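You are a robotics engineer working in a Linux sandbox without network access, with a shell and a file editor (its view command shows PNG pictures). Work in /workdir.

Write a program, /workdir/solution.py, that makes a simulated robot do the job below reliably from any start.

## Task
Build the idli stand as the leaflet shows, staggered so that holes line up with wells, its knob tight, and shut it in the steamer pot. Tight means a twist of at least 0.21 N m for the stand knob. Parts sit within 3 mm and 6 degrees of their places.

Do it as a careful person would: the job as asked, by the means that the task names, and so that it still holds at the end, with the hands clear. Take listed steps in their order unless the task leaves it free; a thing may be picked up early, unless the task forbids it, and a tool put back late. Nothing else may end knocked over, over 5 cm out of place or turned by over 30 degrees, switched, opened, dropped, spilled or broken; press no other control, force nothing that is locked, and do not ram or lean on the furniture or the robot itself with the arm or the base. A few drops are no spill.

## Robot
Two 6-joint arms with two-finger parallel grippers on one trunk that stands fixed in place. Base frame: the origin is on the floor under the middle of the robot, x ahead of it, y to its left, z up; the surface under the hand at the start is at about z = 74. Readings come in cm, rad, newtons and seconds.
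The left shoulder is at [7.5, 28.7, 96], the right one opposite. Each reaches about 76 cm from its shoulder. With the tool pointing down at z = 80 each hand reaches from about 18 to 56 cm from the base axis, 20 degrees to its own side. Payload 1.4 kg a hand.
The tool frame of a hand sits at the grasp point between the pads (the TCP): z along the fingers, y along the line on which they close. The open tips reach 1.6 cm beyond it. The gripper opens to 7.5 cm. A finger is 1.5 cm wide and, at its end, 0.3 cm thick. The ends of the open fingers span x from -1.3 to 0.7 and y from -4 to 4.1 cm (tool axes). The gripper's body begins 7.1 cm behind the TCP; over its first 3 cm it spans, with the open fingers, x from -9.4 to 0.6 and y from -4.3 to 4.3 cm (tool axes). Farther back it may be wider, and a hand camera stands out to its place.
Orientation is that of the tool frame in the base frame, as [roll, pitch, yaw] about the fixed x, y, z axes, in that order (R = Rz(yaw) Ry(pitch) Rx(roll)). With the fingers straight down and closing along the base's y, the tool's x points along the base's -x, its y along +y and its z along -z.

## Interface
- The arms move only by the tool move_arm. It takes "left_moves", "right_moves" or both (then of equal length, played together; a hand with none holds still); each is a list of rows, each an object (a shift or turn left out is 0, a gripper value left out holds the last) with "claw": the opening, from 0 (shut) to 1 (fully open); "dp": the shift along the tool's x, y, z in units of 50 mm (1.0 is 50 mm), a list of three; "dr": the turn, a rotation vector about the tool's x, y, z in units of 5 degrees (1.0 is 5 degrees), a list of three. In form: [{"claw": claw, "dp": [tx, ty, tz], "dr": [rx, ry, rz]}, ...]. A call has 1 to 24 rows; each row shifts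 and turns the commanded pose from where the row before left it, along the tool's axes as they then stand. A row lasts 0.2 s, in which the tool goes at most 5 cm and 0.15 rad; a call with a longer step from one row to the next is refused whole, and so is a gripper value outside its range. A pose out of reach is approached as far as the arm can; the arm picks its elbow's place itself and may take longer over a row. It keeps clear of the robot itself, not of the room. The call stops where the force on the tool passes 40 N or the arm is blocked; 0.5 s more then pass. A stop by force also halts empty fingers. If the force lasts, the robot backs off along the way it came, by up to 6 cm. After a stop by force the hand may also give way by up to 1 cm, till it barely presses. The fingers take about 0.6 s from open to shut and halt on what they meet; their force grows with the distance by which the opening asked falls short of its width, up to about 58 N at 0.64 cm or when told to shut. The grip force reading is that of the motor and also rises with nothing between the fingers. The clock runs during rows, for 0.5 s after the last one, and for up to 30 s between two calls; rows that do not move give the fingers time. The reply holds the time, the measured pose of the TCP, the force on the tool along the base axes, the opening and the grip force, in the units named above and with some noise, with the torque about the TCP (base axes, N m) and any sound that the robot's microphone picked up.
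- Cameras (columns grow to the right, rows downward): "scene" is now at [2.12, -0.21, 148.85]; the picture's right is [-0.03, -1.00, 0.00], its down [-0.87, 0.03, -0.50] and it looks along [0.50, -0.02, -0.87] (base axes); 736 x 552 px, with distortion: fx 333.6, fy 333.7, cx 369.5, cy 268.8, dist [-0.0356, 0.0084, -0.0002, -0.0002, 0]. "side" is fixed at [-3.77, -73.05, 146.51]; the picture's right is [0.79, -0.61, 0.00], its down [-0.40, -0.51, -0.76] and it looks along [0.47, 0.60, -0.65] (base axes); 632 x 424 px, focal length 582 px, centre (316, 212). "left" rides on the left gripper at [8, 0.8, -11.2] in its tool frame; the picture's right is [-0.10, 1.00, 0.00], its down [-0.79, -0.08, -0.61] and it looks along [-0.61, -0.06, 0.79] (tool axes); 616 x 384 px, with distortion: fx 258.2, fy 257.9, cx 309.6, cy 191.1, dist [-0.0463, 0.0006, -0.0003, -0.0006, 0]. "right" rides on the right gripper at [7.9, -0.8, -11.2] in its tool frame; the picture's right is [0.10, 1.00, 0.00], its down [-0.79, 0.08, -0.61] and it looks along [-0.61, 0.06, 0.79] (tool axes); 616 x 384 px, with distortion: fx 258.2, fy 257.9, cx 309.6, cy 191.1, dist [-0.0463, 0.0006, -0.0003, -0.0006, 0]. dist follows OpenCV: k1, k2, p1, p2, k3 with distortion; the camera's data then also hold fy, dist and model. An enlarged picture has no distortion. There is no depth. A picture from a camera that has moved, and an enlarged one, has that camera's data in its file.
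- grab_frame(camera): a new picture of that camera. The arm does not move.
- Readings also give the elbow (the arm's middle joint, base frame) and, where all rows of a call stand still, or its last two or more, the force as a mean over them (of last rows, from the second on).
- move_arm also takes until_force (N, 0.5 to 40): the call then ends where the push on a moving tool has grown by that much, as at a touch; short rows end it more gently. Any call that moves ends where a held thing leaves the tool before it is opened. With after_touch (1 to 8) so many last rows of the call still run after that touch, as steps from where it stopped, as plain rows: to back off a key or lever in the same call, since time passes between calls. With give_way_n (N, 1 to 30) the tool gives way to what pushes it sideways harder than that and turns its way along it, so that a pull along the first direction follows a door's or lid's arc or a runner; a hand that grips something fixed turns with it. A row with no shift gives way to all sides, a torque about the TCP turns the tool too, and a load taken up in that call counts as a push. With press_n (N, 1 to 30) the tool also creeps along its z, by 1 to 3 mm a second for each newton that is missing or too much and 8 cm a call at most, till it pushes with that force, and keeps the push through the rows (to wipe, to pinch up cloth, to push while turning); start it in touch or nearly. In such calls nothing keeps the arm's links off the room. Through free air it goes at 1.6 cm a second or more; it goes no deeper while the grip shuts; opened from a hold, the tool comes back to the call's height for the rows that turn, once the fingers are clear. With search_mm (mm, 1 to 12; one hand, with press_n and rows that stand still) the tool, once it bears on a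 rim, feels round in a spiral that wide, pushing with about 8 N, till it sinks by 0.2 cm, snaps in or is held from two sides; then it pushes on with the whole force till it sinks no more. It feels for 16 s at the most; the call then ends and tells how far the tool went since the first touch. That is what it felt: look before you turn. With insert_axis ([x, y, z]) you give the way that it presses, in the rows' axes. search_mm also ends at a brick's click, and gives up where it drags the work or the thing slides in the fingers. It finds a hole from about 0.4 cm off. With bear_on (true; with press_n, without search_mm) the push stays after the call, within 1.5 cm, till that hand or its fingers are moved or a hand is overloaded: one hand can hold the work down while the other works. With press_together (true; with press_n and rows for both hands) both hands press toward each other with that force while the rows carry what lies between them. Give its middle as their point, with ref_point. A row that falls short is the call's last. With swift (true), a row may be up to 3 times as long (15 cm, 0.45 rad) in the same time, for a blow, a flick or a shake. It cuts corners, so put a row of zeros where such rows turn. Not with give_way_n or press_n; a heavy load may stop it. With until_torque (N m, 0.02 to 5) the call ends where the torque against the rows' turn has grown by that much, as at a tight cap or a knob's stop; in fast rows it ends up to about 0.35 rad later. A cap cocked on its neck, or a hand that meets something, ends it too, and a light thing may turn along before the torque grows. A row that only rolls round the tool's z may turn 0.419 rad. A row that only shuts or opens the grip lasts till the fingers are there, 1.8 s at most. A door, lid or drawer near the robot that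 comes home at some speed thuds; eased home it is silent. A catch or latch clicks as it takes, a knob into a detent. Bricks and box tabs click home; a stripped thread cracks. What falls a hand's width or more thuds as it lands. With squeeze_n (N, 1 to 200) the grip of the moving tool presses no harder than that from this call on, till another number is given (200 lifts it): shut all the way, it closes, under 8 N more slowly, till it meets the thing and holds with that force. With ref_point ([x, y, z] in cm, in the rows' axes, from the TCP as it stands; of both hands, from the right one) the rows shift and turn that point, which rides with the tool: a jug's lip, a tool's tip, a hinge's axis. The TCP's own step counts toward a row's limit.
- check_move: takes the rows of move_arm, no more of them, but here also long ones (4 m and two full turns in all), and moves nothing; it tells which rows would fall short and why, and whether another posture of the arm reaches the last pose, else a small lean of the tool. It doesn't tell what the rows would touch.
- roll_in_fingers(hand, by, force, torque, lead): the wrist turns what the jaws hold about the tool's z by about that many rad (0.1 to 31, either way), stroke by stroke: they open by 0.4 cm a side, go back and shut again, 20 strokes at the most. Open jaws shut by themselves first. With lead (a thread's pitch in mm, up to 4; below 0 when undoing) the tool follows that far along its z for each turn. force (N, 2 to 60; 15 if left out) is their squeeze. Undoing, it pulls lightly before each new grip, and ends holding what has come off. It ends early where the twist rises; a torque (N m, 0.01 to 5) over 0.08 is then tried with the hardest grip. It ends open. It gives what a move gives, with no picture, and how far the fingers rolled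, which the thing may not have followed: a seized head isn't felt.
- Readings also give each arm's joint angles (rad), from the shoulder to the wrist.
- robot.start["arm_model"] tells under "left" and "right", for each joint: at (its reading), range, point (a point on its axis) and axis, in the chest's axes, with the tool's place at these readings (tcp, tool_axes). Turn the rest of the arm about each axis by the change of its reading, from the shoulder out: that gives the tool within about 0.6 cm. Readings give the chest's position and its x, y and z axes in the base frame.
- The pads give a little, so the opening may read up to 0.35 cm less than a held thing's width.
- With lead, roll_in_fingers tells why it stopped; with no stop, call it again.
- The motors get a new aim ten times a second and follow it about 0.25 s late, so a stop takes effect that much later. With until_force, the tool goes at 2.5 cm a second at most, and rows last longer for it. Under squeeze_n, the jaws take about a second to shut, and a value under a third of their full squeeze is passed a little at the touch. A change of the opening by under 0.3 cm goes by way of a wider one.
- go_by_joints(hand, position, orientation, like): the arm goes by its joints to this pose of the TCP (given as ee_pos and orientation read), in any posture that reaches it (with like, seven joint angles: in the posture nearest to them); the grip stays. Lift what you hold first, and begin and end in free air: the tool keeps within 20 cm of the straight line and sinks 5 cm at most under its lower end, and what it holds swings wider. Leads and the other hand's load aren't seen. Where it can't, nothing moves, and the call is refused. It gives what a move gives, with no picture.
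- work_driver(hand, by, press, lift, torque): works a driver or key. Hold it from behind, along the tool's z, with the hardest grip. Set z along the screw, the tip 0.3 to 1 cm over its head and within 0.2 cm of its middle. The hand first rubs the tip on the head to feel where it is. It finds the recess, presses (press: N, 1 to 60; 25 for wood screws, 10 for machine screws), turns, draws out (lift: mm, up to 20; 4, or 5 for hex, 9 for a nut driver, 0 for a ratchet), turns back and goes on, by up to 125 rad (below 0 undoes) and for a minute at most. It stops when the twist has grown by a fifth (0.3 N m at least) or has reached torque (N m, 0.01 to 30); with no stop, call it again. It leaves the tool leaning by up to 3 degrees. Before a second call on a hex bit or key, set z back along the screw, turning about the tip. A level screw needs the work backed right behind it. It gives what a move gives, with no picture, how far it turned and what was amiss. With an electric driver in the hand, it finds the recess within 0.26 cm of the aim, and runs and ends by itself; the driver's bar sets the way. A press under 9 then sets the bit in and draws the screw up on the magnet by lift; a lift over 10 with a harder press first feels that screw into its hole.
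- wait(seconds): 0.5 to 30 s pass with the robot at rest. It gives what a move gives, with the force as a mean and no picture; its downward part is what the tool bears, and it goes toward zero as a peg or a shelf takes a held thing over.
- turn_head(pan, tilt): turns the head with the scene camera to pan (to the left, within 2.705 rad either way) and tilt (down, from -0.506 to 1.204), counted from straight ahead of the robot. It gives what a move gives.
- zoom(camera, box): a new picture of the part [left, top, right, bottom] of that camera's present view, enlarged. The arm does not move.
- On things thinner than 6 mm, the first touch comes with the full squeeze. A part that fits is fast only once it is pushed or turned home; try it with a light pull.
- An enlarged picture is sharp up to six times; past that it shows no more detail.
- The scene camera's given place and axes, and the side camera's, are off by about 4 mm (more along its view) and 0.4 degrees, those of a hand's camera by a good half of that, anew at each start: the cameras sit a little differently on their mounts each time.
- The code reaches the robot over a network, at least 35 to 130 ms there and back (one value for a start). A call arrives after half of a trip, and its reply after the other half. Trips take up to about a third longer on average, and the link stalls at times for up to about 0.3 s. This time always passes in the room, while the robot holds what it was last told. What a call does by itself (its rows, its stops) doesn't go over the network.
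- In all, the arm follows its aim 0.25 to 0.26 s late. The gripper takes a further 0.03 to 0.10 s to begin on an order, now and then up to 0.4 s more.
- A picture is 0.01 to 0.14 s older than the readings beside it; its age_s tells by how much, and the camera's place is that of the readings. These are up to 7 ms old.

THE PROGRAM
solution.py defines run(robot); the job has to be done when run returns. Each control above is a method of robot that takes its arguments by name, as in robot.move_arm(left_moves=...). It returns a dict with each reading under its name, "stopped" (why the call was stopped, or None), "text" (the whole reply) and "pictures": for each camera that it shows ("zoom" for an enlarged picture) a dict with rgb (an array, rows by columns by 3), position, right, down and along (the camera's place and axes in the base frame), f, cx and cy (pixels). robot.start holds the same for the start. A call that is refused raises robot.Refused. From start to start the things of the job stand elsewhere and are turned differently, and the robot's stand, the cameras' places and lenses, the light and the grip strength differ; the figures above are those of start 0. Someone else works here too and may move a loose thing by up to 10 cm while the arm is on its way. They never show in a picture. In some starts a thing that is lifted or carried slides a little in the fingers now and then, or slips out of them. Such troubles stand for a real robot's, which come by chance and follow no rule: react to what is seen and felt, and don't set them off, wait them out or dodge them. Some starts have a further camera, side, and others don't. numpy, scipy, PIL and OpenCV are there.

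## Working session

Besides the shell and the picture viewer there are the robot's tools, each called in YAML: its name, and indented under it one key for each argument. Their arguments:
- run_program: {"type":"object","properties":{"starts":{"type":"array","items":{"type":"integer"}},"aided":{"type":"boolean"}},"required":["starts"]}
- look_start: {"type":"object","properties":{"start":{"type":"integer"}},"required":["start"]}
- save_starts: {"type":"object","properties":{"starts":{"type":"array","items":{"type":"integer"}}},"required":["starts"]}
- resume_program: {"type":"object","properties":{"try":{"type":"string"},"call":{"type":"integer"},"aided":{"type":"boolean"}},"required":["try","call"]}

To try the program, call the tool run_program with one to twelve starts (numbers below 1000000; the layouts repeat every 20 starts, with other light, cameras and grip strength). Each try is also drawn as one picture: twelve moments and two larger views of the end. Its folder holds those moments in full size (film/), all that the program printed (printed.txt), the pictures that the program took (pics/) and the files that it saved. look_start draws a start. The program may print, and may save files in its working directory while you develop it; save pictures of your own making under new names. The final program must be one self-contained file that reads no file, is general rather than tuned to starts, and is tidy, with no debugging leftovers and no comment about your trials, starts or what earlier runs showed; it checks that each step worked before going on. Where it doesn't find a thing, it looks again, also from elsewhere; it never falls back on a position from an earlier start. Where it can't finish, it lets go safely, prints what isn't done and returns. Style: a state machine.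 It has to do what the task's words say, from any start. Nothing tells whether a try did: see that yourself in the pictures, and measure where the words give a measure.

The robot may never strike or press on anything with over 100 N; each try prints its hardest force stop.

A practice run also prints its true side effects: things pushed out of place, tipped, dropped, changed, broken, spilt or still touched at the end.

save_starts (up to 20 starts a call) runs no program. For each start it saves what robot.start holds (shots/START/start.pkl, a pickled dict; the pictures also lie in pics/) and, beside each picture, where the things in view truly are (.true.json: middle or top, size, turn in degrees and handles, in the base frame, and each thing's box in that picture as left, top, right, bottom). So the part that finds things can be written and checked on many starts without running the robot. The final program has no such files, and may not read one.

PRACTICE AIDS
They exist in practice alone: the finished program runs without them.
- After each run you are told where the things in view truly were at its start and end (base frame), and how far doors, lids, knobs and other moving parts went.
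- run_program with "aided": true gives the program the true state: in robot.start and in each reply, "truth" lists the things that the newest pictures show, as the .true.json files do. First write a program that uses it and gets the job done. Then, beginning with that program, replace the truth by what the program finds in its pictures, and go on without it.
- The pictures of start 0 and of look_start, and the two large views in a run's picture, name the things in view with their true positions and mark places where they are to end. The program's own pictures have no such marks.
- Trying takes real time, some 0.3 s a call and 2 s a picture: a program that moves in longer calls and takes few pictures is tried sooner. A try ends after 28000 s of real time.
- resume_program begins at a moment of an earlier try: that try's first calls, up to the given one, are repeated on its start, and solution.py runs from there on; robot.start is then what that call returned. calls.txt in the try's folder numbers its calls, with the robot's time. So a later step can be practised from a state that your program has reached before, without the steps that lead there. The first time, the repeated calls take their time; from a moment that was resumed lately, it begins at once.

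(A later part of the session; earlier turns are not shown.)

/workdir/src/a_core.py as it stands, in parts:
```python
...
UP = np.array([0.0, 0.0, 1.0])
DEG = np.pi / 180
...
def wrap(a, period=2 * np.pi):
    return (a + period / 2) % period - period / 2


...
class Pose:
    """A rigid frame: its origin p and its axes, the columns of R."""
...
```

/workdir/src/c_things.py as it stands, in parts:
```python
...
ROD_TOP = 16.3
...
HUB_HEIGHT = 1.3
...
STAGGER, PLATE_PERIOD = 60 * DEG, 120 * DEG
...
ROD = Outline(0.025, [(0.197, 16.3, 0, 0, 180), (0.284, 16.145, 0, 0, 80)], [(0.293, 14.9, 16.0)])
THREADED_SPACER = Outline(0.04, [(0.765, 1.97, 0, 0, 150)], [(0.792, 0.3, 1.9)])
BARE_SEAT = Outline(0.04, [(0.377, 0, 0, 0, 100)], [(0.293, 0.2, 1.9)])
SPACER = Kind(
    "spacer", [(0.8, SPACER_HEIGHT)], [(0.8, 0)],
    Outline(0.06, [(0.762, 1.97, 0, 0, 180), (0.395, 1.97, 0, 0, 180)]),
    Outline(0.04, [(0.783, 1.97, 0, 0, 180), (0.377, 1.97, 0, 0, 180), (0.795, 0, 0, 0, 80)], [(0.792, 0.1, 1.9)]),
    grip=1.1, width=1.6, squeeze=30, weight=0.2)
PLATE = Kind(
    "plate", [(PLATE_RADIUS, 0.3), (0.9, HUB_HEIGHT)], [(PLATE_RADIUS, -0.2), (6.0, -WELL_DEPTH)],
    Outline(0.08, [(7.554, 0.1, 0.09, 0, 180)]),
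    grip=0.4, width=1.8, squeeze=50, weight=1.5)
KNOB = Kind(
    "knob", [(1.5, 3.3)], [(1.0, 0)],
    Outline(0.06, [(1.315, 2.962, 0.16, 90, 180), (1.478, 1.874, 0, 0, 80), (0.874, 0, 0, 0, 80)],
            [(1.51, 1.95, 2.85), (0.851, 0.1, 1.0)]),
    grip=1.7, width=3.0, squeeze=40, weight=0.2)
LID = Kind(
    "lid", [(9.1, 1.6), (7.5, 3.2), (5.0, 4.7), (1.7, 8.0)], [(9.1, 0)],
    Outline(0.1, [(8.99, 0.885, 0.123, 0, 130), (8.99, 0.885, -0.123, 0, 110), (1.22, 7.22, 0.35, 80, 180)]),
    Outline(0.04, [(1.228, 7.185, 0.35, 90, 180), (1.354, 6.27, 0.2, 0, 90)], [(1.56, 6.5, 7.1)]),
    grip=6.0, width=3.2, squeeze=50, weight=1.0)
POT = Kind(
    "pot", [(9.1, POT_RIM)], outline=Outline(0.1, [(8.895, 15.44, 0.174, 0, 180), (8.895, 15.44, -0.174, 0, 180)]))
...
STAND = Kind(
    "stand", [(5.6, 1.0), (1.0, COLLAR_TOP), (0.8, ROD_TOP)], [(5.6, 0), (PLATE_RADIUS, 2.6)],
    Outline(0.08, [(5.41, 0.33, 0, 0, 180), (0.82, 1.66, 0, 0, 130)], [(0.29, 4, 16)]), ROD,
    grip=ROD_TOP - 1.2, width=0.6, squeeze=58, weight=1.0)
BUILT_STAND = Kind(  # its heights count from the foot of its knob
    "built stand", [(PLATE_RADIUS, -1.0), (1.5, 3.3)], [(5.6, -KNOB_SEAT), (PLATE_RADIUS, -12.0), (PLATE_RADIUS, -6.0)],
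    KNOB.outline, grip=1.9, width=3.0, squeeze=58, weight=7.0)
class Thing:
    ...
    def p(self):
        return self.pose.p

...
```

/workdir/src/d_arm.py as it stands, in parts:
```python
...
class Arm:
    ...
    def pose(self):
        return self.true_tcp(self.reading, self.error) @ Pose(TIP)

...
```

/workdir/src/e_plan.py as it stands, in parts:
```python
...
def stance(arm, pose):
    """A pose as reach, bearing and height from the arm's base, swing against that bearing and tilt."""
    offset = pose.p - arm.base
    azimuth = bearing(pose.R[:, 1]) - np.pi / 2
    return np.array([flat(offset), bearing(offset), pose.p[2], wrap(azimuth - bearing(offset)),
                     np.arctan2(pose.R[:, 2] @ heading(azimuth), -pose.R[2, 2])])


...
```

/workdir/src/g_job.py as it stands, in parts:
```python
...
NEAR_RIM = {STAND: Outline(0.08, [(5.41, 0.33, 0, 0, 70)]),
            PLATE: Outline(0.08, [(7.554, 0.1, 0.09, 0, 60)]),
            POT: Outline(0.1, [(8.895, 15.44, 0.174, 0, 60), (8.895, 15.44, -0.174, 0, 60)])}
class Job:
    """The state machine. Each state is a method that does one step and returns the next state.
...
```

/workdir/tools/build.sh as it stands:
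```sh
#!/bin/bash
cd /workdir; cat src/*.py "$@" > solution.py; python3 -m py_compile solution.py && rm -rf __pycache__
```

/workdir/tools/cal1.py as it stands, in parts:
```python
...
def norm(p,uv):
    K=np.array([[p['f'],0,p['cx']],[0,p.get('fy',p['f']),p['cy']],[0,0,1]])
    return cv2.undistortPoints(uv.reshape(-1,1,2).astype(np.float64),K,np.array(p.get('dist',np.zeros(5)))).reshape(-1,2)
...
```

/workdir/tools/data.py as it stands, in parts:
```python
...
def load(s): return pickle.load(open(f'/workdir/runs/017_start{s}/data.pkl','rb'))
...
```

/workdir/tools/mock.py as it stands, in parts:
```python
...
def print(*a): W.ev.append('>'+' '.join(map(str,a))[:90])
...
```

```bash
cd /workdir; cat > tools/spy.py <<'EOF'


# ======================= dev logging
import builtins, pickle
np.set_printoptions(precision=2, suppress=True, linewidth=220)
_log = open('log.txt', 'w'); _T0 = time.time(); FITS = []; STATES = {}
LIMIT = globals().get('LIMIT', 1500)
def log(*a): builtins.print(*a, file=_log, flush=True)
class Halt(BaseException): pass
class Spy:
    def __init__(s, robot, n=0):
        s.r = robot; s.start = robot.start; s.Refused = robot.Refused; s.n = n; s.t = robot.start['time']; s.truth = robot.start.get('truth') or []; s.pic = 0
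    def __getattr__(s, name):
        def call(**kw):
            s.n += 1
            try: r = getattr(s.r, name)(**kw)
            except s.Refused as e: log('  REFUSED', s.n, name, e); raise
            s.t = r.get('time') or s.t
            if r.get('pictures'): s.pic = s.n
            if r.get('pictures') and 'truth' in r: s.truth = r['truth']
            extra = [l for l in r['text'].split('\n') if l and not l.startswith(('left_', 'right_', 'left joints', 'right joints', 'chest', 'head', 'time', 'stops so far'))]
            if name not in ('zoom', 'grab_frame') and (r.get('stopped') or extra) and 'every row is in reach' not in r['text']: log('  !', s.n, name, r.get('stopped'), extra)
            if s.t > LIMIT: raise Halt
            return r
        return call
TN = {'spacer': 'spacer sleeve', 'plate': 'idli plate', 'knob': 'stand knob', 'lid': 'steamer lid', 'pot': 'steamer pot', 'stand': 'idli stand', 'built stand': 'stand knob'}
def err(kind, pose):
    T = [t for t in SPY.truth if t['name'] == TN.get(kind.name)]
    if not T: return ''
    f = lambda t: np.r_[t['centre'][:2], t['foot_top_z'][1] - (HUB_HEIGHT if kind is PLATE else kind.body[-1][1])]
    t = min(T, key=lambda t: np.linalg.norm(f(t) - pose.p))
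    return 'ERR %s%s tilt %s' % (pose.p - f(t), ' yaw %.0f' % (wrap(pose.yaw - (t['yaw'] + 30) * DEG, PLATE_PERIOD) / DEG) if kind is PLATE else '', t.get('tilt'))
def ps(pose): return '%s yaw %.0f lean %.1f' % (pose.p, pose.yaw / DEG, pose.lean / DEG)
def st(arm, pose=None): return stance(arm, pose or arm.goal) * [1, 1 / DEG, 1, 1 / DEG, 1 / DEG]
def wrapm(cls, name, before=None, after=None):
    f = getattr(cls, name)
    def g(*a, **k):
        if before: before(*a, **k)
        r = f(*a, **k)
        if after: after(r, *a, **k)
        return r
    g.__name__ = name; setattr(cls, name, g)
VERBOSE = [False]
def keep(tag, view, guess, sigma, reach, r):
    FITS.append(dict(tag=tag, call=getattr(view, 'call', 0), vp=view.pose.p, vR=view.pose.R, gp=guess.p, gR=guess.R, sigma=sigma, reach=reach, p=r[0].p, R=r[0].R, share=r[1]))
    if VERBOSE[0]: log('      fit', tag, 'pic', getattr(view, 'call', 0), 'moved', r[0].p - guess.p, 'lean %.1f yaw %.0f' % (r[0].lean / DEG, r[0].yaw / DEG), 'share %.2f' % r[1])
wrapm(View, '__init__', after=lambda r, v, *a: setattr(v, 'call', SPY.pic))
ONAME = {id(ROD): 'ROD', id(THREADED_SPACER): 'THREADED_SPACER', id(BARE_SEAT): 'BARE_SEAT'}
for _k in 'SPACER PLATE KNOB LID POT STAND'.split():
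    ONAME.setdefault(id(globals()[_k].outline), _k + '.outline'); ONAME.setdefault(id(globals()[_k].handle), _k + '.handle')
    if globals()[_k] in NEAR_RIM: ONAME[id(NEAR_RIM[globals()[_k]])] = 'NEAR_RIM[%s]' % _k
wrapm(Outline, 'fit', after=lambda r, o, *a: keep(ONAME.get(id(o), '?'), *a, r))
_fit_plate = fit_plate
def fit_plate(*a):
    r = _fit_plate(*a); keep('holes', *a, r); return r
def save_state(job):
    pp = lambda p: p and (p.p, p.R)
    STATES[SPY.n] = dict(level=pp(job.head.level), lens=pp(job.head.lens.pose), back=job.back, stagger=pp(job.stagger),
        flags={k: v for k, v in vars(job).items() if isinstance(v, (bool, int, np.bool_))}, taken=job.taken and (job.taken.kind.name, pp(job.taken.pose)), delivery=job.delivery and job.delivery.__name__,
        arms=[dict(error=a.error, aim=pp(a.aim), goal=pp(a.goal), trim=a.trim, weight=a.weight, parked=a.parked, reading=pp(a.reading), opening=a.opening, load=a.load and (a.load.kind.name, pp(a.load.pose))) for a in job.arms])
def enter(name):
    def f(job, *a):
        VERBOSE[0] = name not in ('look', 'begin', 'search')
        log('== %s call %d t %.0f real %.0f cpu %.0f' % (name, SPY.n, SPY.t, time.time() - _T0, time.process_time()), *a)
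        if name == 'pick': log('   ', job.plan[0].kind.name, job.plan[0].p, job.plan[1].side, st(job.plan[1], job.plan[2]), '->', job.delivery.__name__)
    return f
for _n in 'begin calibrate look search pick thread restagger put_in_pot cover set_aside screw tighten recover give_up finish'.split(): wrapm(Job, _n, before=enter(_n))
def scene_start(sc, *a):
    if JOB[0] and not JOB[0].uncalibrated: save_state(JOB[0]); log('    state at call', SPY.n)
def scene_log(r, sc, *a):
    log('    scene tiers', sc.tiers, 'top_spacer', sc.top_spacer, 'covered', sc.covered, 'plates', len(sc.plates), 'spacers', len(sc.spacers), 'knob', bool(sc.knob))
    seen = []
    for t in [t for t in (sc.stand, sc.top_plate, sc.top_knob, sc.pot, sc.lid, sc.knob) if t] + sc.spacers + sc.plates:
        key = (t.kind.name, *np.round(t.p * 2))
        if not any(k[0] == key[0] and np.abs(np.subtract(k[1:], key[1:])).max() <= 1 for k in LAST) or t is sc.top_plate: log('      ', t.kind.name, ps(t.pose))
        seen.append(key)
    LAST[:] = seen
LAST = []; JOB = [None]
wrapm(Scene, '__init__', before=scene_start); wrapm(Scene, 'gather', after=scene_log)
wrapm(Job, 'sight', after=lambda r, j, arm, t: log('    sight', t.kind.name, r.p, 'off', r.p - t.p, err(t.kind, r)))
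wrapm(Job, 'track', after=lambda r, j, arm, v: log('    track', r, ps(arm.load_pose), err(arm.load.kind, arm.load_pose)))
wrapm(Job, 'find_rod', after=lambda r, j, arm: log('    rod', r, 'off', r - j.scene.stand.p - ROD_TOP * UP, st(arm)))
lagtxt = lambda a: '%s lag %s F %s T %s' % (a.pose.p, a.lag / [1, 1, 1, DEG, DEG, DEG], a.force, a.torque)
wrapm(Arm, 'settle', after=lambda r, a, *k: log('    settle', SPY.n, lagtxt(a), 'trim', a.trim[:3]))
wrapm(Arm, 'slide', after=lambda r, a, *k, **kw: log('    slide', SPY.n, lagtxt(a)))
wrapm(Arm, 'turn_about', after=lambda r, a, p, ang, *k, **kw: log('    turn %.0f' % (ang / DEG), SPY.n, lagtxt(a)))
wrapm(Arm, 'grip', after=lambda r, a, *k, **kw: log('    grip', SPY.n, 'opening %.2f' % a.opening, lagtxt(a)))
wrapm(Arm, 'calibrate', after=lambda r, a, s: log('    cal', a.side, r, a.error / np.r_[[DEG] * 6, [1] * 6, [DEG] * 7] if len(s) > 5 else ''))
def resume(job, s):
    P = lambda t: t and Pose(*t); K = {k.name: k for k in (SPACER, PLATE, KNOB, LID, STAND, BUILT_STAND)}
    job.head.level, job.head.lens.pose, job.back, job.stagger = P(s['level']), P(s['lens']), s['back'], P(s['stagger'])
    vars(job).update(s['flags']); job.uncalibrated = []; job.delivery = s['delivery'] and getattr(job, s['delivery']); job.taken = s['taken'] and Thing(K[s['taken'][0]], P(s['taken'][1]))
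    for a, d in zip(job.arms, s['arms']):
        vars(a).update(d); a.aim, a.goal, a.reading = P(d['aim']), P(d['goal']), P(d['reading']); a.load = d['load'] and Thing(K[d['load'][0]], P(d['load'][1]))
    Job.begin = lambda self: self.look
def made(r, job, robot):
    JOB[0] = job
    if 'RESUME' in globals(): resume(job, RESUME)
wrapm(Job, '__init__', after=made)
_run = run
def run(robot):
    global SPY
    SPY = Spy(robot, globals().get('CALL', 0))
    if 'RESUME' in globals(): SPY.start = START
    try: _run(SPY)
    except Halt: builtins.print('dev halt')
    except Exception:
        import traceback; log(traceback.format_exc()); builtins.print('CRASH', traceback.format_exc()[-400:])
    finally:
        log('END call %d t %.0f real %.0f cpu %.0f' % (SPY.n, SPY.t, time.time() - _T0, time.process_time()))
        s0 = dict(SPY.start, pictures={k: dict(p, rgb=np.zeros_like(p['rgb'])) for k, p in SPY.start['pictures'].items()})
        import zlib
        open('dev.pkl', 'wb').write(zlib.compress(pickle.dumps(dict(fits=FITS, states=STATES, start=s0))))
EOF
echo 'LIMIT=260' > v/lim.py; tools/build.sh v/lim.py tools/spy.py
```

```text
(no output)
```

run_program:
  starts: [40,42,44,47]
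  aided: true

```text
start 40: the program ran to its end; ended at 265 s after 306 calls; force stops 0; side effects: none; picture: runs/018_start40/film.png
truly, at the start (base frame, cm): idli stand middle [50.1, -3.8, 82.1], turned 79.0 degrees; spacer sleeve middle [34.5, -3.1, 75.0], turned -71.0 degrees; idli plate middle [36.7, 36.1, 75.5], turned -89.0 degrees; spacer sleeve middle [26.4, -21.1, 75.0], turned -155.0 degrees; idli plate middle [36.9, 18.1, 75.5], turned -64.0 degrees; spacer sleeve middle [61.2, -7.6, 75.0], turned -143.0 degrees; idli plate middle [54.8, 36.4, 75.5], turned -129.0 degrees; spacer sleeve middle [30.4, 2.4, 75.0], turned -115.0 degrees; idli plate middle [55.0, 18.3, 75.5], turned -79.0 degrees; steamer pot middle [54.7, -27.0, 81.8], turned -45.0 degrees; steamer lid middle [38.2, -40.5, 77.8], turned -90.0 degrees; stand knob middle [35.4, -17.0, 76.0], turned -104.0 degrees; orange tray middle [34.7, -18.5, 74.5], turned -90.0 degrees; teal tray middle [45.9, 27.2, 74.5], turned -89.0 degrees
truly, at the end (base frame, cm): idli stand middle [49.5, -3.8, 82.1], turned 78.0 degrees; spacer sleeve middle [52.2, -6.2, 75.2], turned -136.0 degrees; idli plate middle [36.7, 36.1, 75.5], turned -89.0 degrees; spacer sleeve middle [26.4, -21.1, 75.0], turned -155.0 degrees; idli plate middle [36.9, 18.1, 75.5], turned -64.0 degrees; spacer sleeve middle [53.1, -3.6, 75.2], turned -57.0 degrees; idli plate middle [54.8, 36.4, 75.5], turned -129.0 degrees; spacer sleeve middle [30.4, 2.4, 75.0], turned -115.0 degrees; idli plate middle [55.0, 18.3, 75.5], turned -79.0 degrees; steamer pot middle [54.7, -27.0, 81.8], turned -45.0 degrees; steamer lid middle [38.5, -40.6, 77.8], turned -90.0 degrees; stand knob middle [35.4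, -17.0, 76.0], turned -104.0 degrees; orange tray middle [34.7, -18.5, 74.5], turned -90.0 degrees; teal tray middle [45.9, 27.2, 74.5], turned -89.0 degrees
Looking again: the next part can't be found or reached.
dev halt

start 42: the program ran to its end; ended at 261 s after 226 calls; force stops 0; side effects: idli plate1 is still touched; picture: runs/018_start42/film.png
truly, at the start (base frame, cm): idli stand middle [47.9, -14.3, 82.1], turned 173.0 degrees; spacer sleeve middle [24.0, -8.5, 75.0], turned 149.0 degrees; idli plate middle [32.1, 24.4, 75.5], turned -92.0 degrees; spacer sleeve middle [25.9, -19.0, 75.0], turned 74.0 degrees; idli plate middle [31.4, 6.3, 75.5], turned -67.0 degrees; spacer sleeve middle [35.5, -10.8, 75.0], turned 166.0 degrees; idli plate middle [57.2, 30.5, 75.4], turned -98.0 degrees; spacer sleeve middle [38.3, -6.2, 75.0], turned -99.0 degrees; idli plate middle [49.5, 5.6, 75.5], turned -82.0 degrees; steamer pot middle [49.7, -37.0, 81.8], turned -45.0 degrees; steamer lid middle [33.2, -50.5, 77.8], turned -90.0 degrees; stand knob middle [37.6, -18.6, 75.6], turned 156.0 degrees; teal tray middle [40.8, 15.0, 74.5], turned -92.0 degrees; orange tray middle [28.2, -30.3, 74.5], turned -92.0 degrees
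truly, at the end (base frame, cm): idli stand middle [47.8, -14.3, 82.1], turned 173.0 degrees; spacer sleeve middle [24.0, -8.5, 75.0], turned 149.0 degrees; idli plate middle [32.1, 24.4, 75.5], turned -92.0 degrees; spacer sleeve middle [25.9, -19.0, 75.0], turned 74.0 degrees; idli plate middle [47.9, -14.4, 88.8], turned -129.0 degrees; spacer sleeve middle [47.9, -14.4, 79.9], turned 168.0 degrees; idli plate middle [57.2, 30.5, 75.4], turned -98.0 degrees; spacer sleeve middle [47.9, -14.4, 76.6], turned -116.0 degrees; idli plate middle [47.8, -14.4, 77.7], turned -71.0 degrees; steamer pot middle [49.7, -37.0, 81.8], turned -45.0 degrees; steamer lid middle [33.2, -50.5, 77.8], turned -90.0 degrees; stand knob middle [37.6, -18.6, 75.6], turned 156.0 degrees; leaflet middle [72.1, -14.1, 87.3], turned -89.0 degrees; orange tray middle [28.2, -30.3, 74.5], turned -92.0 degrees; teal tray middle [40.8, 15.0, 74.5], turned -92.0 degrees; paste cup middle [69.7, 16.5, 77.6], turned -90.0 degrees
Looking again: the plate has slipped out of the fingers.
dev halt

start 44: the program ran to its end; ended at 123 s after 228 calls; force stops 0; side effects: idli lid is still touched; picture: runs/018_start44/film.png
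truly, at the start (base frame, cm): idli stand middle [44.1, -4.9, 82.1], turned -90.0 degrees; spacer sleeve middle [56.1, -3.8, 75.0], turned -36.0 degrees; idli plate middle [31.0, 31.9, 75.5], turned -90.0 degrees; spacer sleeve middle [33.6, -5.7, 75.0], turned 133.0 degrees; idli plate middle [31.0, 13.8, 75.5], turned -65.0 degrees; spacer sleeve middle [27.9, -31.4, 75.0], turned -114.0 degrees; idli plate middle [49.1, 31.9, 75.5], turned -130.0 degrees; idli plate middle [49.1, 13.8, 75.5], turned -80.0 degrees; steamer pot middle [49.7, -27.0, 81.8], turned -45.0 degrees; steamer lid middle [33.2, -40.5, 77.8], turned -90.0 degrees; stand knob middle [23.4, -8.9, 75.6], turned 53.0 degrees; orange tray middle [29.7, -18.5, 74.5], turned -90.0 degrees; teal tray middle [40.1, 22.9, 74.5], turned -90.0 degrees
truly, at the end (base frame, cm): idli stand middle [44.1, -4.9, 82.1], turned -90.0 degrees; spacer sleeve middle [56.1, -3.8, 75.0], turned -36.0 degrees; idli plate middle [31.0, 31.9, 75.5], turned -90.0 degrees; spacer sleeve middle [33.6, -5.7, 75.0], turned 133.0 degrees; idli plate middle [31.0, 13.8, 75.5], turned -65.0 degrees; spacer sleeve middle [27.9, -31.4, 75.0], turned -114.0 degrees; idli plate middle [49.1, 31.9, 75.5], turned -130.0 degrees; spacer sleeve middle [29.9, -39.1, 75.0], turned 87.0 degrees; idli plate middle [49.1, 13.8, 75.5], turned -80.0 degrees; steamer pot middle [49.7, -27.0, 81.8], turned -45.0 degrees; steamer lid middle [28.1, -48.8, 94.5], turned -109.0 degrees; stand knob middle [23.4, -8.9, 75.6], turned 53.0 degrees; orange tray middle [29.7, -18.5, 74.5], turned -90.0 degrees; teal tray middle [40.1, 22.9, 74.5], turned -90.0 degrees
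Looking again: there is no place for the lid.
Looking again: there is no place for the lid.
Looking again: there is no place for the lid.
Looking again: there is no place for the lid.
Looking again: there is no place for the lid.
Looking again: there is no place for the lid.
Looking again: there is no place for the lid.
Looking again: there is no place for the lid.
Not done: stacking the spacers and plates, tightening the knob, setting the stand in the pot, shutting the pot, putting down what a hand holds.

start 47: the program ran to its end; ended at 261 s after 232 calls; force stops 0; side effects: idli plate1 is still touched; picture: runs/018_start47/film.png
truly, at the start (base frame, cm): idli stand middle [52.8, -3.6, 82.1], turned 170.0 degrees; spacer sleeve middle [36.1, -29.8, 75.0], turned 49.0 degrees; idli plate middle [35.1, 35.3, 75.5], turned -89.0 degrees; spacer sleeve middle [34.7, -15.2, 75.4], turned 116.0 degrees; idli plate middle [35.5, 17.2, 75.5], turned -64.0 degrees; spacer sleeve middle [31.9, 0.8, 75.0], turned -73.0 degrees; idli plate middle [53.2, 35.6, 75.5], turned -129.0 degrees; spacer sleeve middle [28.8, -6.6, 75.0], turned 179.0 degrees; idli plate middle [53.6, 17.5, 75.5], turned -79.0 degrees; steamer pot middle [54.7, -27.0, 81.8], turned -45.0 degrees; steamer lid middle [38.2, -40.5, 77.8], turned -90.0 degrees; stand knob middle [38.7, -0.1, 75.6], turned -121.0 degrees; orange tray middle [34.7, -18.5, 74.5], turned -90.0 degrees; teal tray middle [44.4, 26.4, 74.5], turned -89.0 degrees
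truly, at the end (base frame, cm): idli stand middle [52.2, -3.7, 82.1], turned 170.0 degrees; spacer sleeve middle [36.1, -29.8, 75.0], turned 49.0 degrees; idli plate middle [35.1, 35.3, 75.5], turned -89.0 degrees; spacer sleeve middle [52.3, -3.7, 76.6], turned 98.0 degrees; idli plate middle [51.9, -3.8, 91.0], turned -77.0 degrees; spacer sleeve middle [59.5, -5.4, 74.7], turned -22.0 degrees; idli plate middle [53.2, 35.6, 75.5], turned -129.0 degrees; spacer sleeve middle [54.7, -2.6, 75.2], turned 109.0 degrees; idli plate middle [53.6, 17.5, 75.5], turned -79.0 degrees; steamer pot middle [54.7, -27.0, 81.8], turned -45.0 degrees; steamer lid middle [38.2, -40.5, 77.8], turned -90.0 degrees; stand knob middle [38.7, -0.1, 75.6], turned -121.0 degrees; leaflet middle [77.0, -3.4, 87.3], turned -91.0 degrees; orange tray middle [34.7, -18.5, 74.5], turned -90.0 degrees; teal tray middle [44.4, 26.4, 74.5], turned -89.0 degrees; paste cup middle [74.7, 26.5, 77.6], turned -90.0 degrees
dev halt
```

```bash
cd /workdir; cut -c1-230 runs/018_start40/log.txt | head -120
```

```text
== begin call 0 t 0 real 0 cpu 0
    scene tiers 0 top_spacer False covered False plates 4 spacers 4 knob True
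       stand [49.73 -3.11 74.39] yaw -0 lean 0.1
       pot [ 54.32 -26.2   74.49] yaw 0 lean 0.3
       lid [ 37.98 -39.83  74.39] yaw 0 lean 0.4
       knob [ 35.34 -16.47  74.2 ] yaw -0 lean 0.0
       spacer [60.95 -6.82 74.2 ] yaw -0 lean 0.1
       spacer [ 26.17 -20.53  74.2 ] yaw -0 lean 0.0
       spacer [34.25 -2.47 74.2 ] yaw 0 lean 0.0
       spacer [30.12  3.05 74.2 ] yaw -0 lean 0.0
       plate [36.48 18.7  75.9 ] yaw -34 lean 0.1
       plate [54.57 19.03 75.92] yaw -49 lean 0.2
       plate [36.17 36.82 75.87] yaw -59 lean 0.1
       plate [54.26 37.15 75.88] yaw 21 lean 0.0
    scene tiers 0 top_spacer False covered False plates 4 spacers 4 knob True
== calibrate call 37 t 9 real 88 cpu 5
    cal left [0.03] 
    cal left [1.24 1.15] 
    cal left [1.75 0.7  0.83] 
    cal left [2.29 0.72 1.11 0.79] 
    cal left [2.42 0.78 1.28 0.51 0.63] 
    cal left [2.19 1.05 1.33 0.53 1.45 1.31] [ 0.19 -0.32  0.27  1.22 -0.25  0.94  0.04  0.26 -0.39 -0.16 -0.11  0.34  0.03 -0.47  0.03  0.19  0.04  0.22  0.07]
    cal left [2.32 0.9  1.65 0.63 1.23 1.6  1.59] [ 0.2  -0.33  0.18  1.34 -0.27  0.91  0.07  0.32 -0.34 -0.07 -0.15  0.4   0.01 -0.43  0.03  0.17  0.01  0.18  0.08]
    cal left [2.32 0.9  1.65 0.63 1.23 1.6  1.59] [ 0.2  -0.33  0.18  1.34 -0.27  0.91  0.07  0.32 -0.34 -0.07 -0.15  0.4   0.01 -0.43  0.03  0.17  0.01  0.18  0.08]
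== calibrate call 53 t 44 real 142 cpu 7
    cal right [0.06] 
    cal right [0.94 1.15] 
    cal right [0.7  1.57 0.5 ] 
    cal right [1.14 1.22 0.85 1.22] 
    cal right [1.47 1.31 1.08 0.65 4.49] 
    cal right [1.8  1.64 1.49 1.07 3.99 1.85] [ 0.28 -0.48 -0.68  0.33  1.5  -2.58 -0.45  1.25 -0.15  0.3  -0.01 -0.23  0.09 -0.46 -0.01  0.2   0.27  0.41 -0.17]
    cal right [2.47 2.59 1.47 0.85 3.24 1.99 4.88] [ 0.24 -0.32 -0.64  0.06  1.5  -2.63 -0.6   1.15 -0.06  0.24 -0.04 -0.18  0.1  -0.46 -0.01  0.28  0.25  0.41 -0.13]
    cal right [2.47 2.59 1.47 0.85 3.24 1.99 4.88] [ 0.24 -0.32 -0.64  0.06  1.5  -2.63 -0.6   1.15 -0.06  0.24 -0.04 -0.18  0.1  -0.46 -0.01  0.28  0.25  0.41 -0.13]
== look call 70 t 75 real 188 cpu 9
    state at call 70
    scene tiers 0 top_spacer False covered False plates 4 spacers 4 knob True
== pick call 88 t 75 real 213 cpu 11
    spacer [60.6  -6.78 74.2 ] right [59.37 23.05 75.3  -0.   47.02] -> thread
    settle 91 [60.64 -6.67 78.35] lag [-0.01 -0.1  -0.05 -0.05  0.21 -0.01] F [ 0.2 -0.1  1.1] T [-0.03  0.02  0.01] trim [ 0.03 -0.18 -0.34]
      fit SPACER.handle pic 92 moved [-0.04 -0.25 -0.58] lean 0.3 yaw 0 share 0.91
    sight spacer [60.56 -7.03 73.62] off [-0.04 -0.25 -0.58] ERR [-0.64  0.57 -0.38] tilt 0
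    settle 97 [60.68 -7.06 74.69] lag [-0.09  0.04  0.03 -0.16  0.05 -0.  ] F [-1.  -0.1  1.1] T [-0.02 -0.02 -0.06] trim [ 0.12 -0.31 -0.17]
    grip 98 opening 1.39 [60.68 -7.07 74.67] lag [-0.1   0.06  0.05  0.08  0.19 -0.28] F [-1.2  0.3  0.6] T [-0.01  0.01 -0.02]
== thread call 98 t 94 real 235 cpu 11
    slide 99 [60.44 -7.17 77.11] lag [ 0.14  0.15  0.61  0.29 -0.17 -0.31] F [ 0.6  0.2 -2.4] T [ 0.01 -0.1   0.02]
    settle 100 [49.9  -3.14 93.27] lag [-0.04 -0.    0.27  0.07 -0.2   0.06] F [3.1 0.7 0.2] T [-0.03  0.03  0.02] trim [0. 0. 0.]
      fit ROD pic 101 moved [ 0.07  0.16 -0.76] lean 0.2 yaw -0 share 0.69
      fit SPACER.handle pic 101 moved [ 0.21 -0.05 -0.03] lean 0.2 yaw 11 share 0.78
      fit SPACER.handle pic 101 moved [ 0.2  -0.06 -0.02] lean 0.4 yaw 10 share 0.77
    track True [49.93 -3.19 92.16] yaw 11 lean 0.2 ERR [-0.57  0.61 -0.24] tilt 0
    rod [49.68 -3.04 89.58] off [-0.05  0.08 -0.7 ] [51.43 31.49 93.54  0.1  47.13]
    slide 102 [49.61 -2.94 91.87] lag [-0.   -0.07 -0.51 -0.08  0.32 -0.48] F [ 1.2 -0.6  0.3] T [-0.05  0.05  0.09]
    settle 106 [49.59 -3.04 91.4 ] lag [ 0.02  0.03 -0.04  0.15 -0.19  0.09] F [-1.5 -1.6  0. ] T [0.04 0.02 0.  ] trim [ 0.08 -0.06 -0.03]
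    slide 107 [50.54 -2.65 91.28] lag [-0.93 -0.36 -2.02 -1.48  2.51  0.18] F [0.9 2.  5.8] T [-0.04  0.09 -0.09]
    slide 108 [49.49 -3.07 93.15] lag [ 0.11  0.06  0.39  0.33 -0.49 -0.04] F [ 0.8  0.6 -2. ] T [ 0.04 -0.04  0.05]
      fit ROD pic 109 moved [ 0.26  0.17 -0.48] lean 0.1 yaw -0 share 0.76
      fit SPACER.handle pic 109 moved [-0.01 -0.01  0.  ] lean 0.5 yaw 6 share 0.79
      fit SPACER.handle pic 109 moved [-0.01 -0.01  0.  ] lean 0.4 yaw 11 share 0.77
    track True [49.54 -3.17 92.03] yaw 6 lean 0.5 ERR [-0.56  0.63 -0.27] tilt 1
    rod [49.86 -3.03 89.87] off [ 0.13  0.09 -0.42] [51.29 31.77 93.54 -3.39 46.79]
    slide 110 [49.99 -2.71 92.01] lag [-0.01 -0.17 -0.37  0.15  0.32  0.02] F [1.2 1.6 1.4] T [-0.02  0.09 -0.09]
    settle 111 [49.99 -2.84 91.66] lag [-0.01 -0.04 -0.02  0.17 -0.06  0.09] F [1.1 0.7 0.9] T [ 0.    0.   -0.04] trim [ 0.07 -0.2  -0.32]
    slide 112 [50.3  -2.72 89.84] lag [-0.32 -0.16 -0.3  -0.37  0.82  0.12] F [5.5 4.5 1.2] T [-0.06  0.09 -0.03]
    slide 113 [50.21 -2.71 79.36] lag [-0.23 -0.17 -0.26 -0.31  0.44  0.05] F [-1.2  0.3  1.9] T [ 0.   -0.03 -0.04]
    grip 114 opening 3.08 [50.25 -2.71 79.4 ] lag [-0.27 -0.17 -0.3  -0.23  0.62  0.16] F [-1.3 -0.6  1.4] T [ 0.   -0.02 -0.04]
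    slide 115 [49.84 -3.01 92.75] lag [ 0.15  0.13  0.79  0.4  -0.52  0.09] F [-0.1  0.1 -2.2] T [ 0.05 -0.12 -0.04]
== look call 115 t 116 real 271 cpu 11
    state at call 116
    scene tiers 0 top_spacer False covered False plates 4 spacers 3 knob True
== pick call 134 t 121 real 302 cpu 14
    lid [ 38.02 -39.84  73.9 ] right [ 33.54 -17.12  79.9    0.05  46.8 ] -> set_aside
    settle 135 [ 38.17 -39.86  83.04] lag [-0.12 -0.02 -0.14  0.3   0.15 -0.03] F [-0.1 -0.3  1.8] T [0.03 0.09 0.02] trim [0. 0. 0.]
      fit LID.handle pic 136 moved [-0.07 -0.12 -0.29] lean 0.2 yaw -0 share 0.69
    sight lid [ 37.95 -39.96  73.61] off [-0.07 -0.12 -0.29] ERR [-0.25  0.54 -0.09] tilt 0
    settle 141 [ 38.1  -40.04  79.63] lag [-0.11  0.05 -0.01  0.1   0.07 -0.08] F [ 1.8 -0.6  2.4] T [0.08 0.1  0.02] trim [ 0.03 -0.27  0.14]
    grip 142 opening 3.07 [ 38.1  -40.08  79.65] lag [-0.11  0.09 -0.03  0.09  0.14  0.11] F [-0.5  1.2  0.2] T [ 0.   -0.01  0.02]
== look call 143 t 136 real 315 cpu 14
    slide 144 [ 37.41 -39.71  81.94] lag [ 0.58 -0.28  0.68 -0.52 -1.79 -0.17] F [-0.5 -1.  -0.5] T [ 0.09 -0.01 -0.03]
    state at call 145
    scene tiers 0 top_spacer False covered False plates 4 spacers 3 knob True
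== set_aside call 161 t 140 real 345 cpu 16
    settle 164 [ 37.96 -39.99  82.47] lag [ 0.12 -0.07  0.18 -0.04 -0.22 -0.15] F [ 0.6  0.1 -1.6] T [ 0.02  0.02 -0.01] trim [ 0.79 -0.38  0.69]
    slide 165 [ 38.18 -40.05  80.53] lag [-0.09 -0.02 -0.18  0.13  0.22 -0.26] F [ 0.5 -0.7  0.4] T [ 0.04  0.08 -0.01]
    settle 166 [ 38.01 -40.04  80.22] lag [ 0.07 -0.02  0.13 -0.07 -0.31 -0.15] F [-0.7 -0.4 -0.5] T [ 0.03  0.06 -0.01] trim [ 0.71 -0.4   0.54]
    slide 167 [ 38.35 -40.15  79.73] lag [-0.26  0.09 -0.19  0.15  0.28 -0.15] F [-1.7  0.   1.1] T [0.04 0.06 0.  ]
    grip 169 opening 4.70 [ 38.44 -40.12  79.74] lag [-0.36  0.06 -0.19  0.3   0.65 -0.26] F [-0.6 -0.5  0.8] T [0.05 0.1  0.03]
    slide 170 [ 38.65 -40.19  82.85] lag [-0.57  0.13 -0.2   0.53  1.26 -0.26] F [ 0.4  0.9 -2.3] T [-0.03 -0.06  0.01]
== look call 170 t 154 real 361 cpu 16
    state at call 171
    scene tiers 0 top_spacer False covered False plates 4 spacers 3 knob True
       lid [ 38.28 -39.95  73.9 ] yaw 0 lean 0.3
== search call 188 t 158 real 398 cpu 19
    scene tiers 0 top_spacer False covered False plates 4 spacers 3 knob True
    scene tiers 0 top_spacer False covered False plates 4 spacers 3 knob True
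    scene tiers 0 top_spacer False covered False plates 4 spacers 3 knob True
    scene tiers 0 top_spacer False covered False plates 4 spacers 3 knob True
    scene tiers 0 top_spacer False covered False plates 4 spacers 3 knob True
    scene tiers 0 top_spacer False covered False plates 4 spacers 3 knob True
    scene tiers 0 top_spacer False covered False plates 4 spacers 3 knob True
    scene tiers 0 top_spacer False covered False plates 4 spacers 3 knob True
    scene tiers 0 top_spacer False covered False plates 4 spacers 3 knob True
    scene tiers 0 top_spacer False covered False plates 4 spacers 3 knob True
    scene tiers 0 top_spacer False covered False plates 4 spacers 3 knob True
    scene tiers 0 top_spacer False covered False plates 4 spacers 3 knob True
== recover call 249 t 217 real 530 cpu 27 the next part can't be found or reached
== look call 249 t 217 real 530 cpu 27
    state at call 249
    scene tiers 0 top_spacer False covered False plates 4 spacers 3 knob True
== pick call 267 t 217 real 562 cpu 30
    spacer [34.07 -2.47 74.2 ] left [ 42.94 -49.13  75.3   14.99  46.98] -> thread
    settle 269 [34.11 -2.47 78.52] lag [-0.02 -0.01 -0.23  0.41  0.16 -0.09] F [ 0.  -0.7  1.9] T [0.05 0.06 0.04] trim [0. 0. 0.]
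      fit SPACER.handle pic 270 moved [-0.05 -0.03  0.02] lean 0.2 yaw -0 share 0.91
    sight spacer [34.03 -2.5  74.21] off [-0.05 -0.03  0.02] ERR [-0.47  0.6   0.21] tilt 0
    settle 275 [34.06 -2.51 75.23] lag [-0.01 -0.01  0.08 -0.19 -0.15 -0.07] F [-0.8 -0.2  0.4] T [-0.05  0.02  0.01] trim [ 0.12 -0.2   0.09]
    grip 276 opening 1.47 [34.17 -2.62 75.34] lag [-0.12  0.1  -0.03  0.14  0.25 -0.09] F [ 1.  -0.1 -0.1] T [-0.03  0.    0.  ]
== thread call 276 t 235 real 582 cpu 30
    slide 277 [34.07 -2.43 78.11] lag [-0.02 -0.09  0.2  -0.26 -0.03 -0.08] F [ 0.4  0.3 -2.2] T [-0.07 -0.04 -0.02]
    settle 278 [49.51 -3.41 93.76] lag [ 0.05 -0.01 -0.15  0.16 -0.   -0.3 ] F [-4.7  3.  -1.9] T [-0.03 -0.07  0.05] trim [0. 0. 0.]
      fit ROD pic 279 moved [ 0.33 -0.2  -0.16] lean 0.3 yaw -0 share 0.74
      fit SPACER.handle pic 279 moved [-0.09  0.08  0.03] lean 0.7 yaw -3 share 0.67
```

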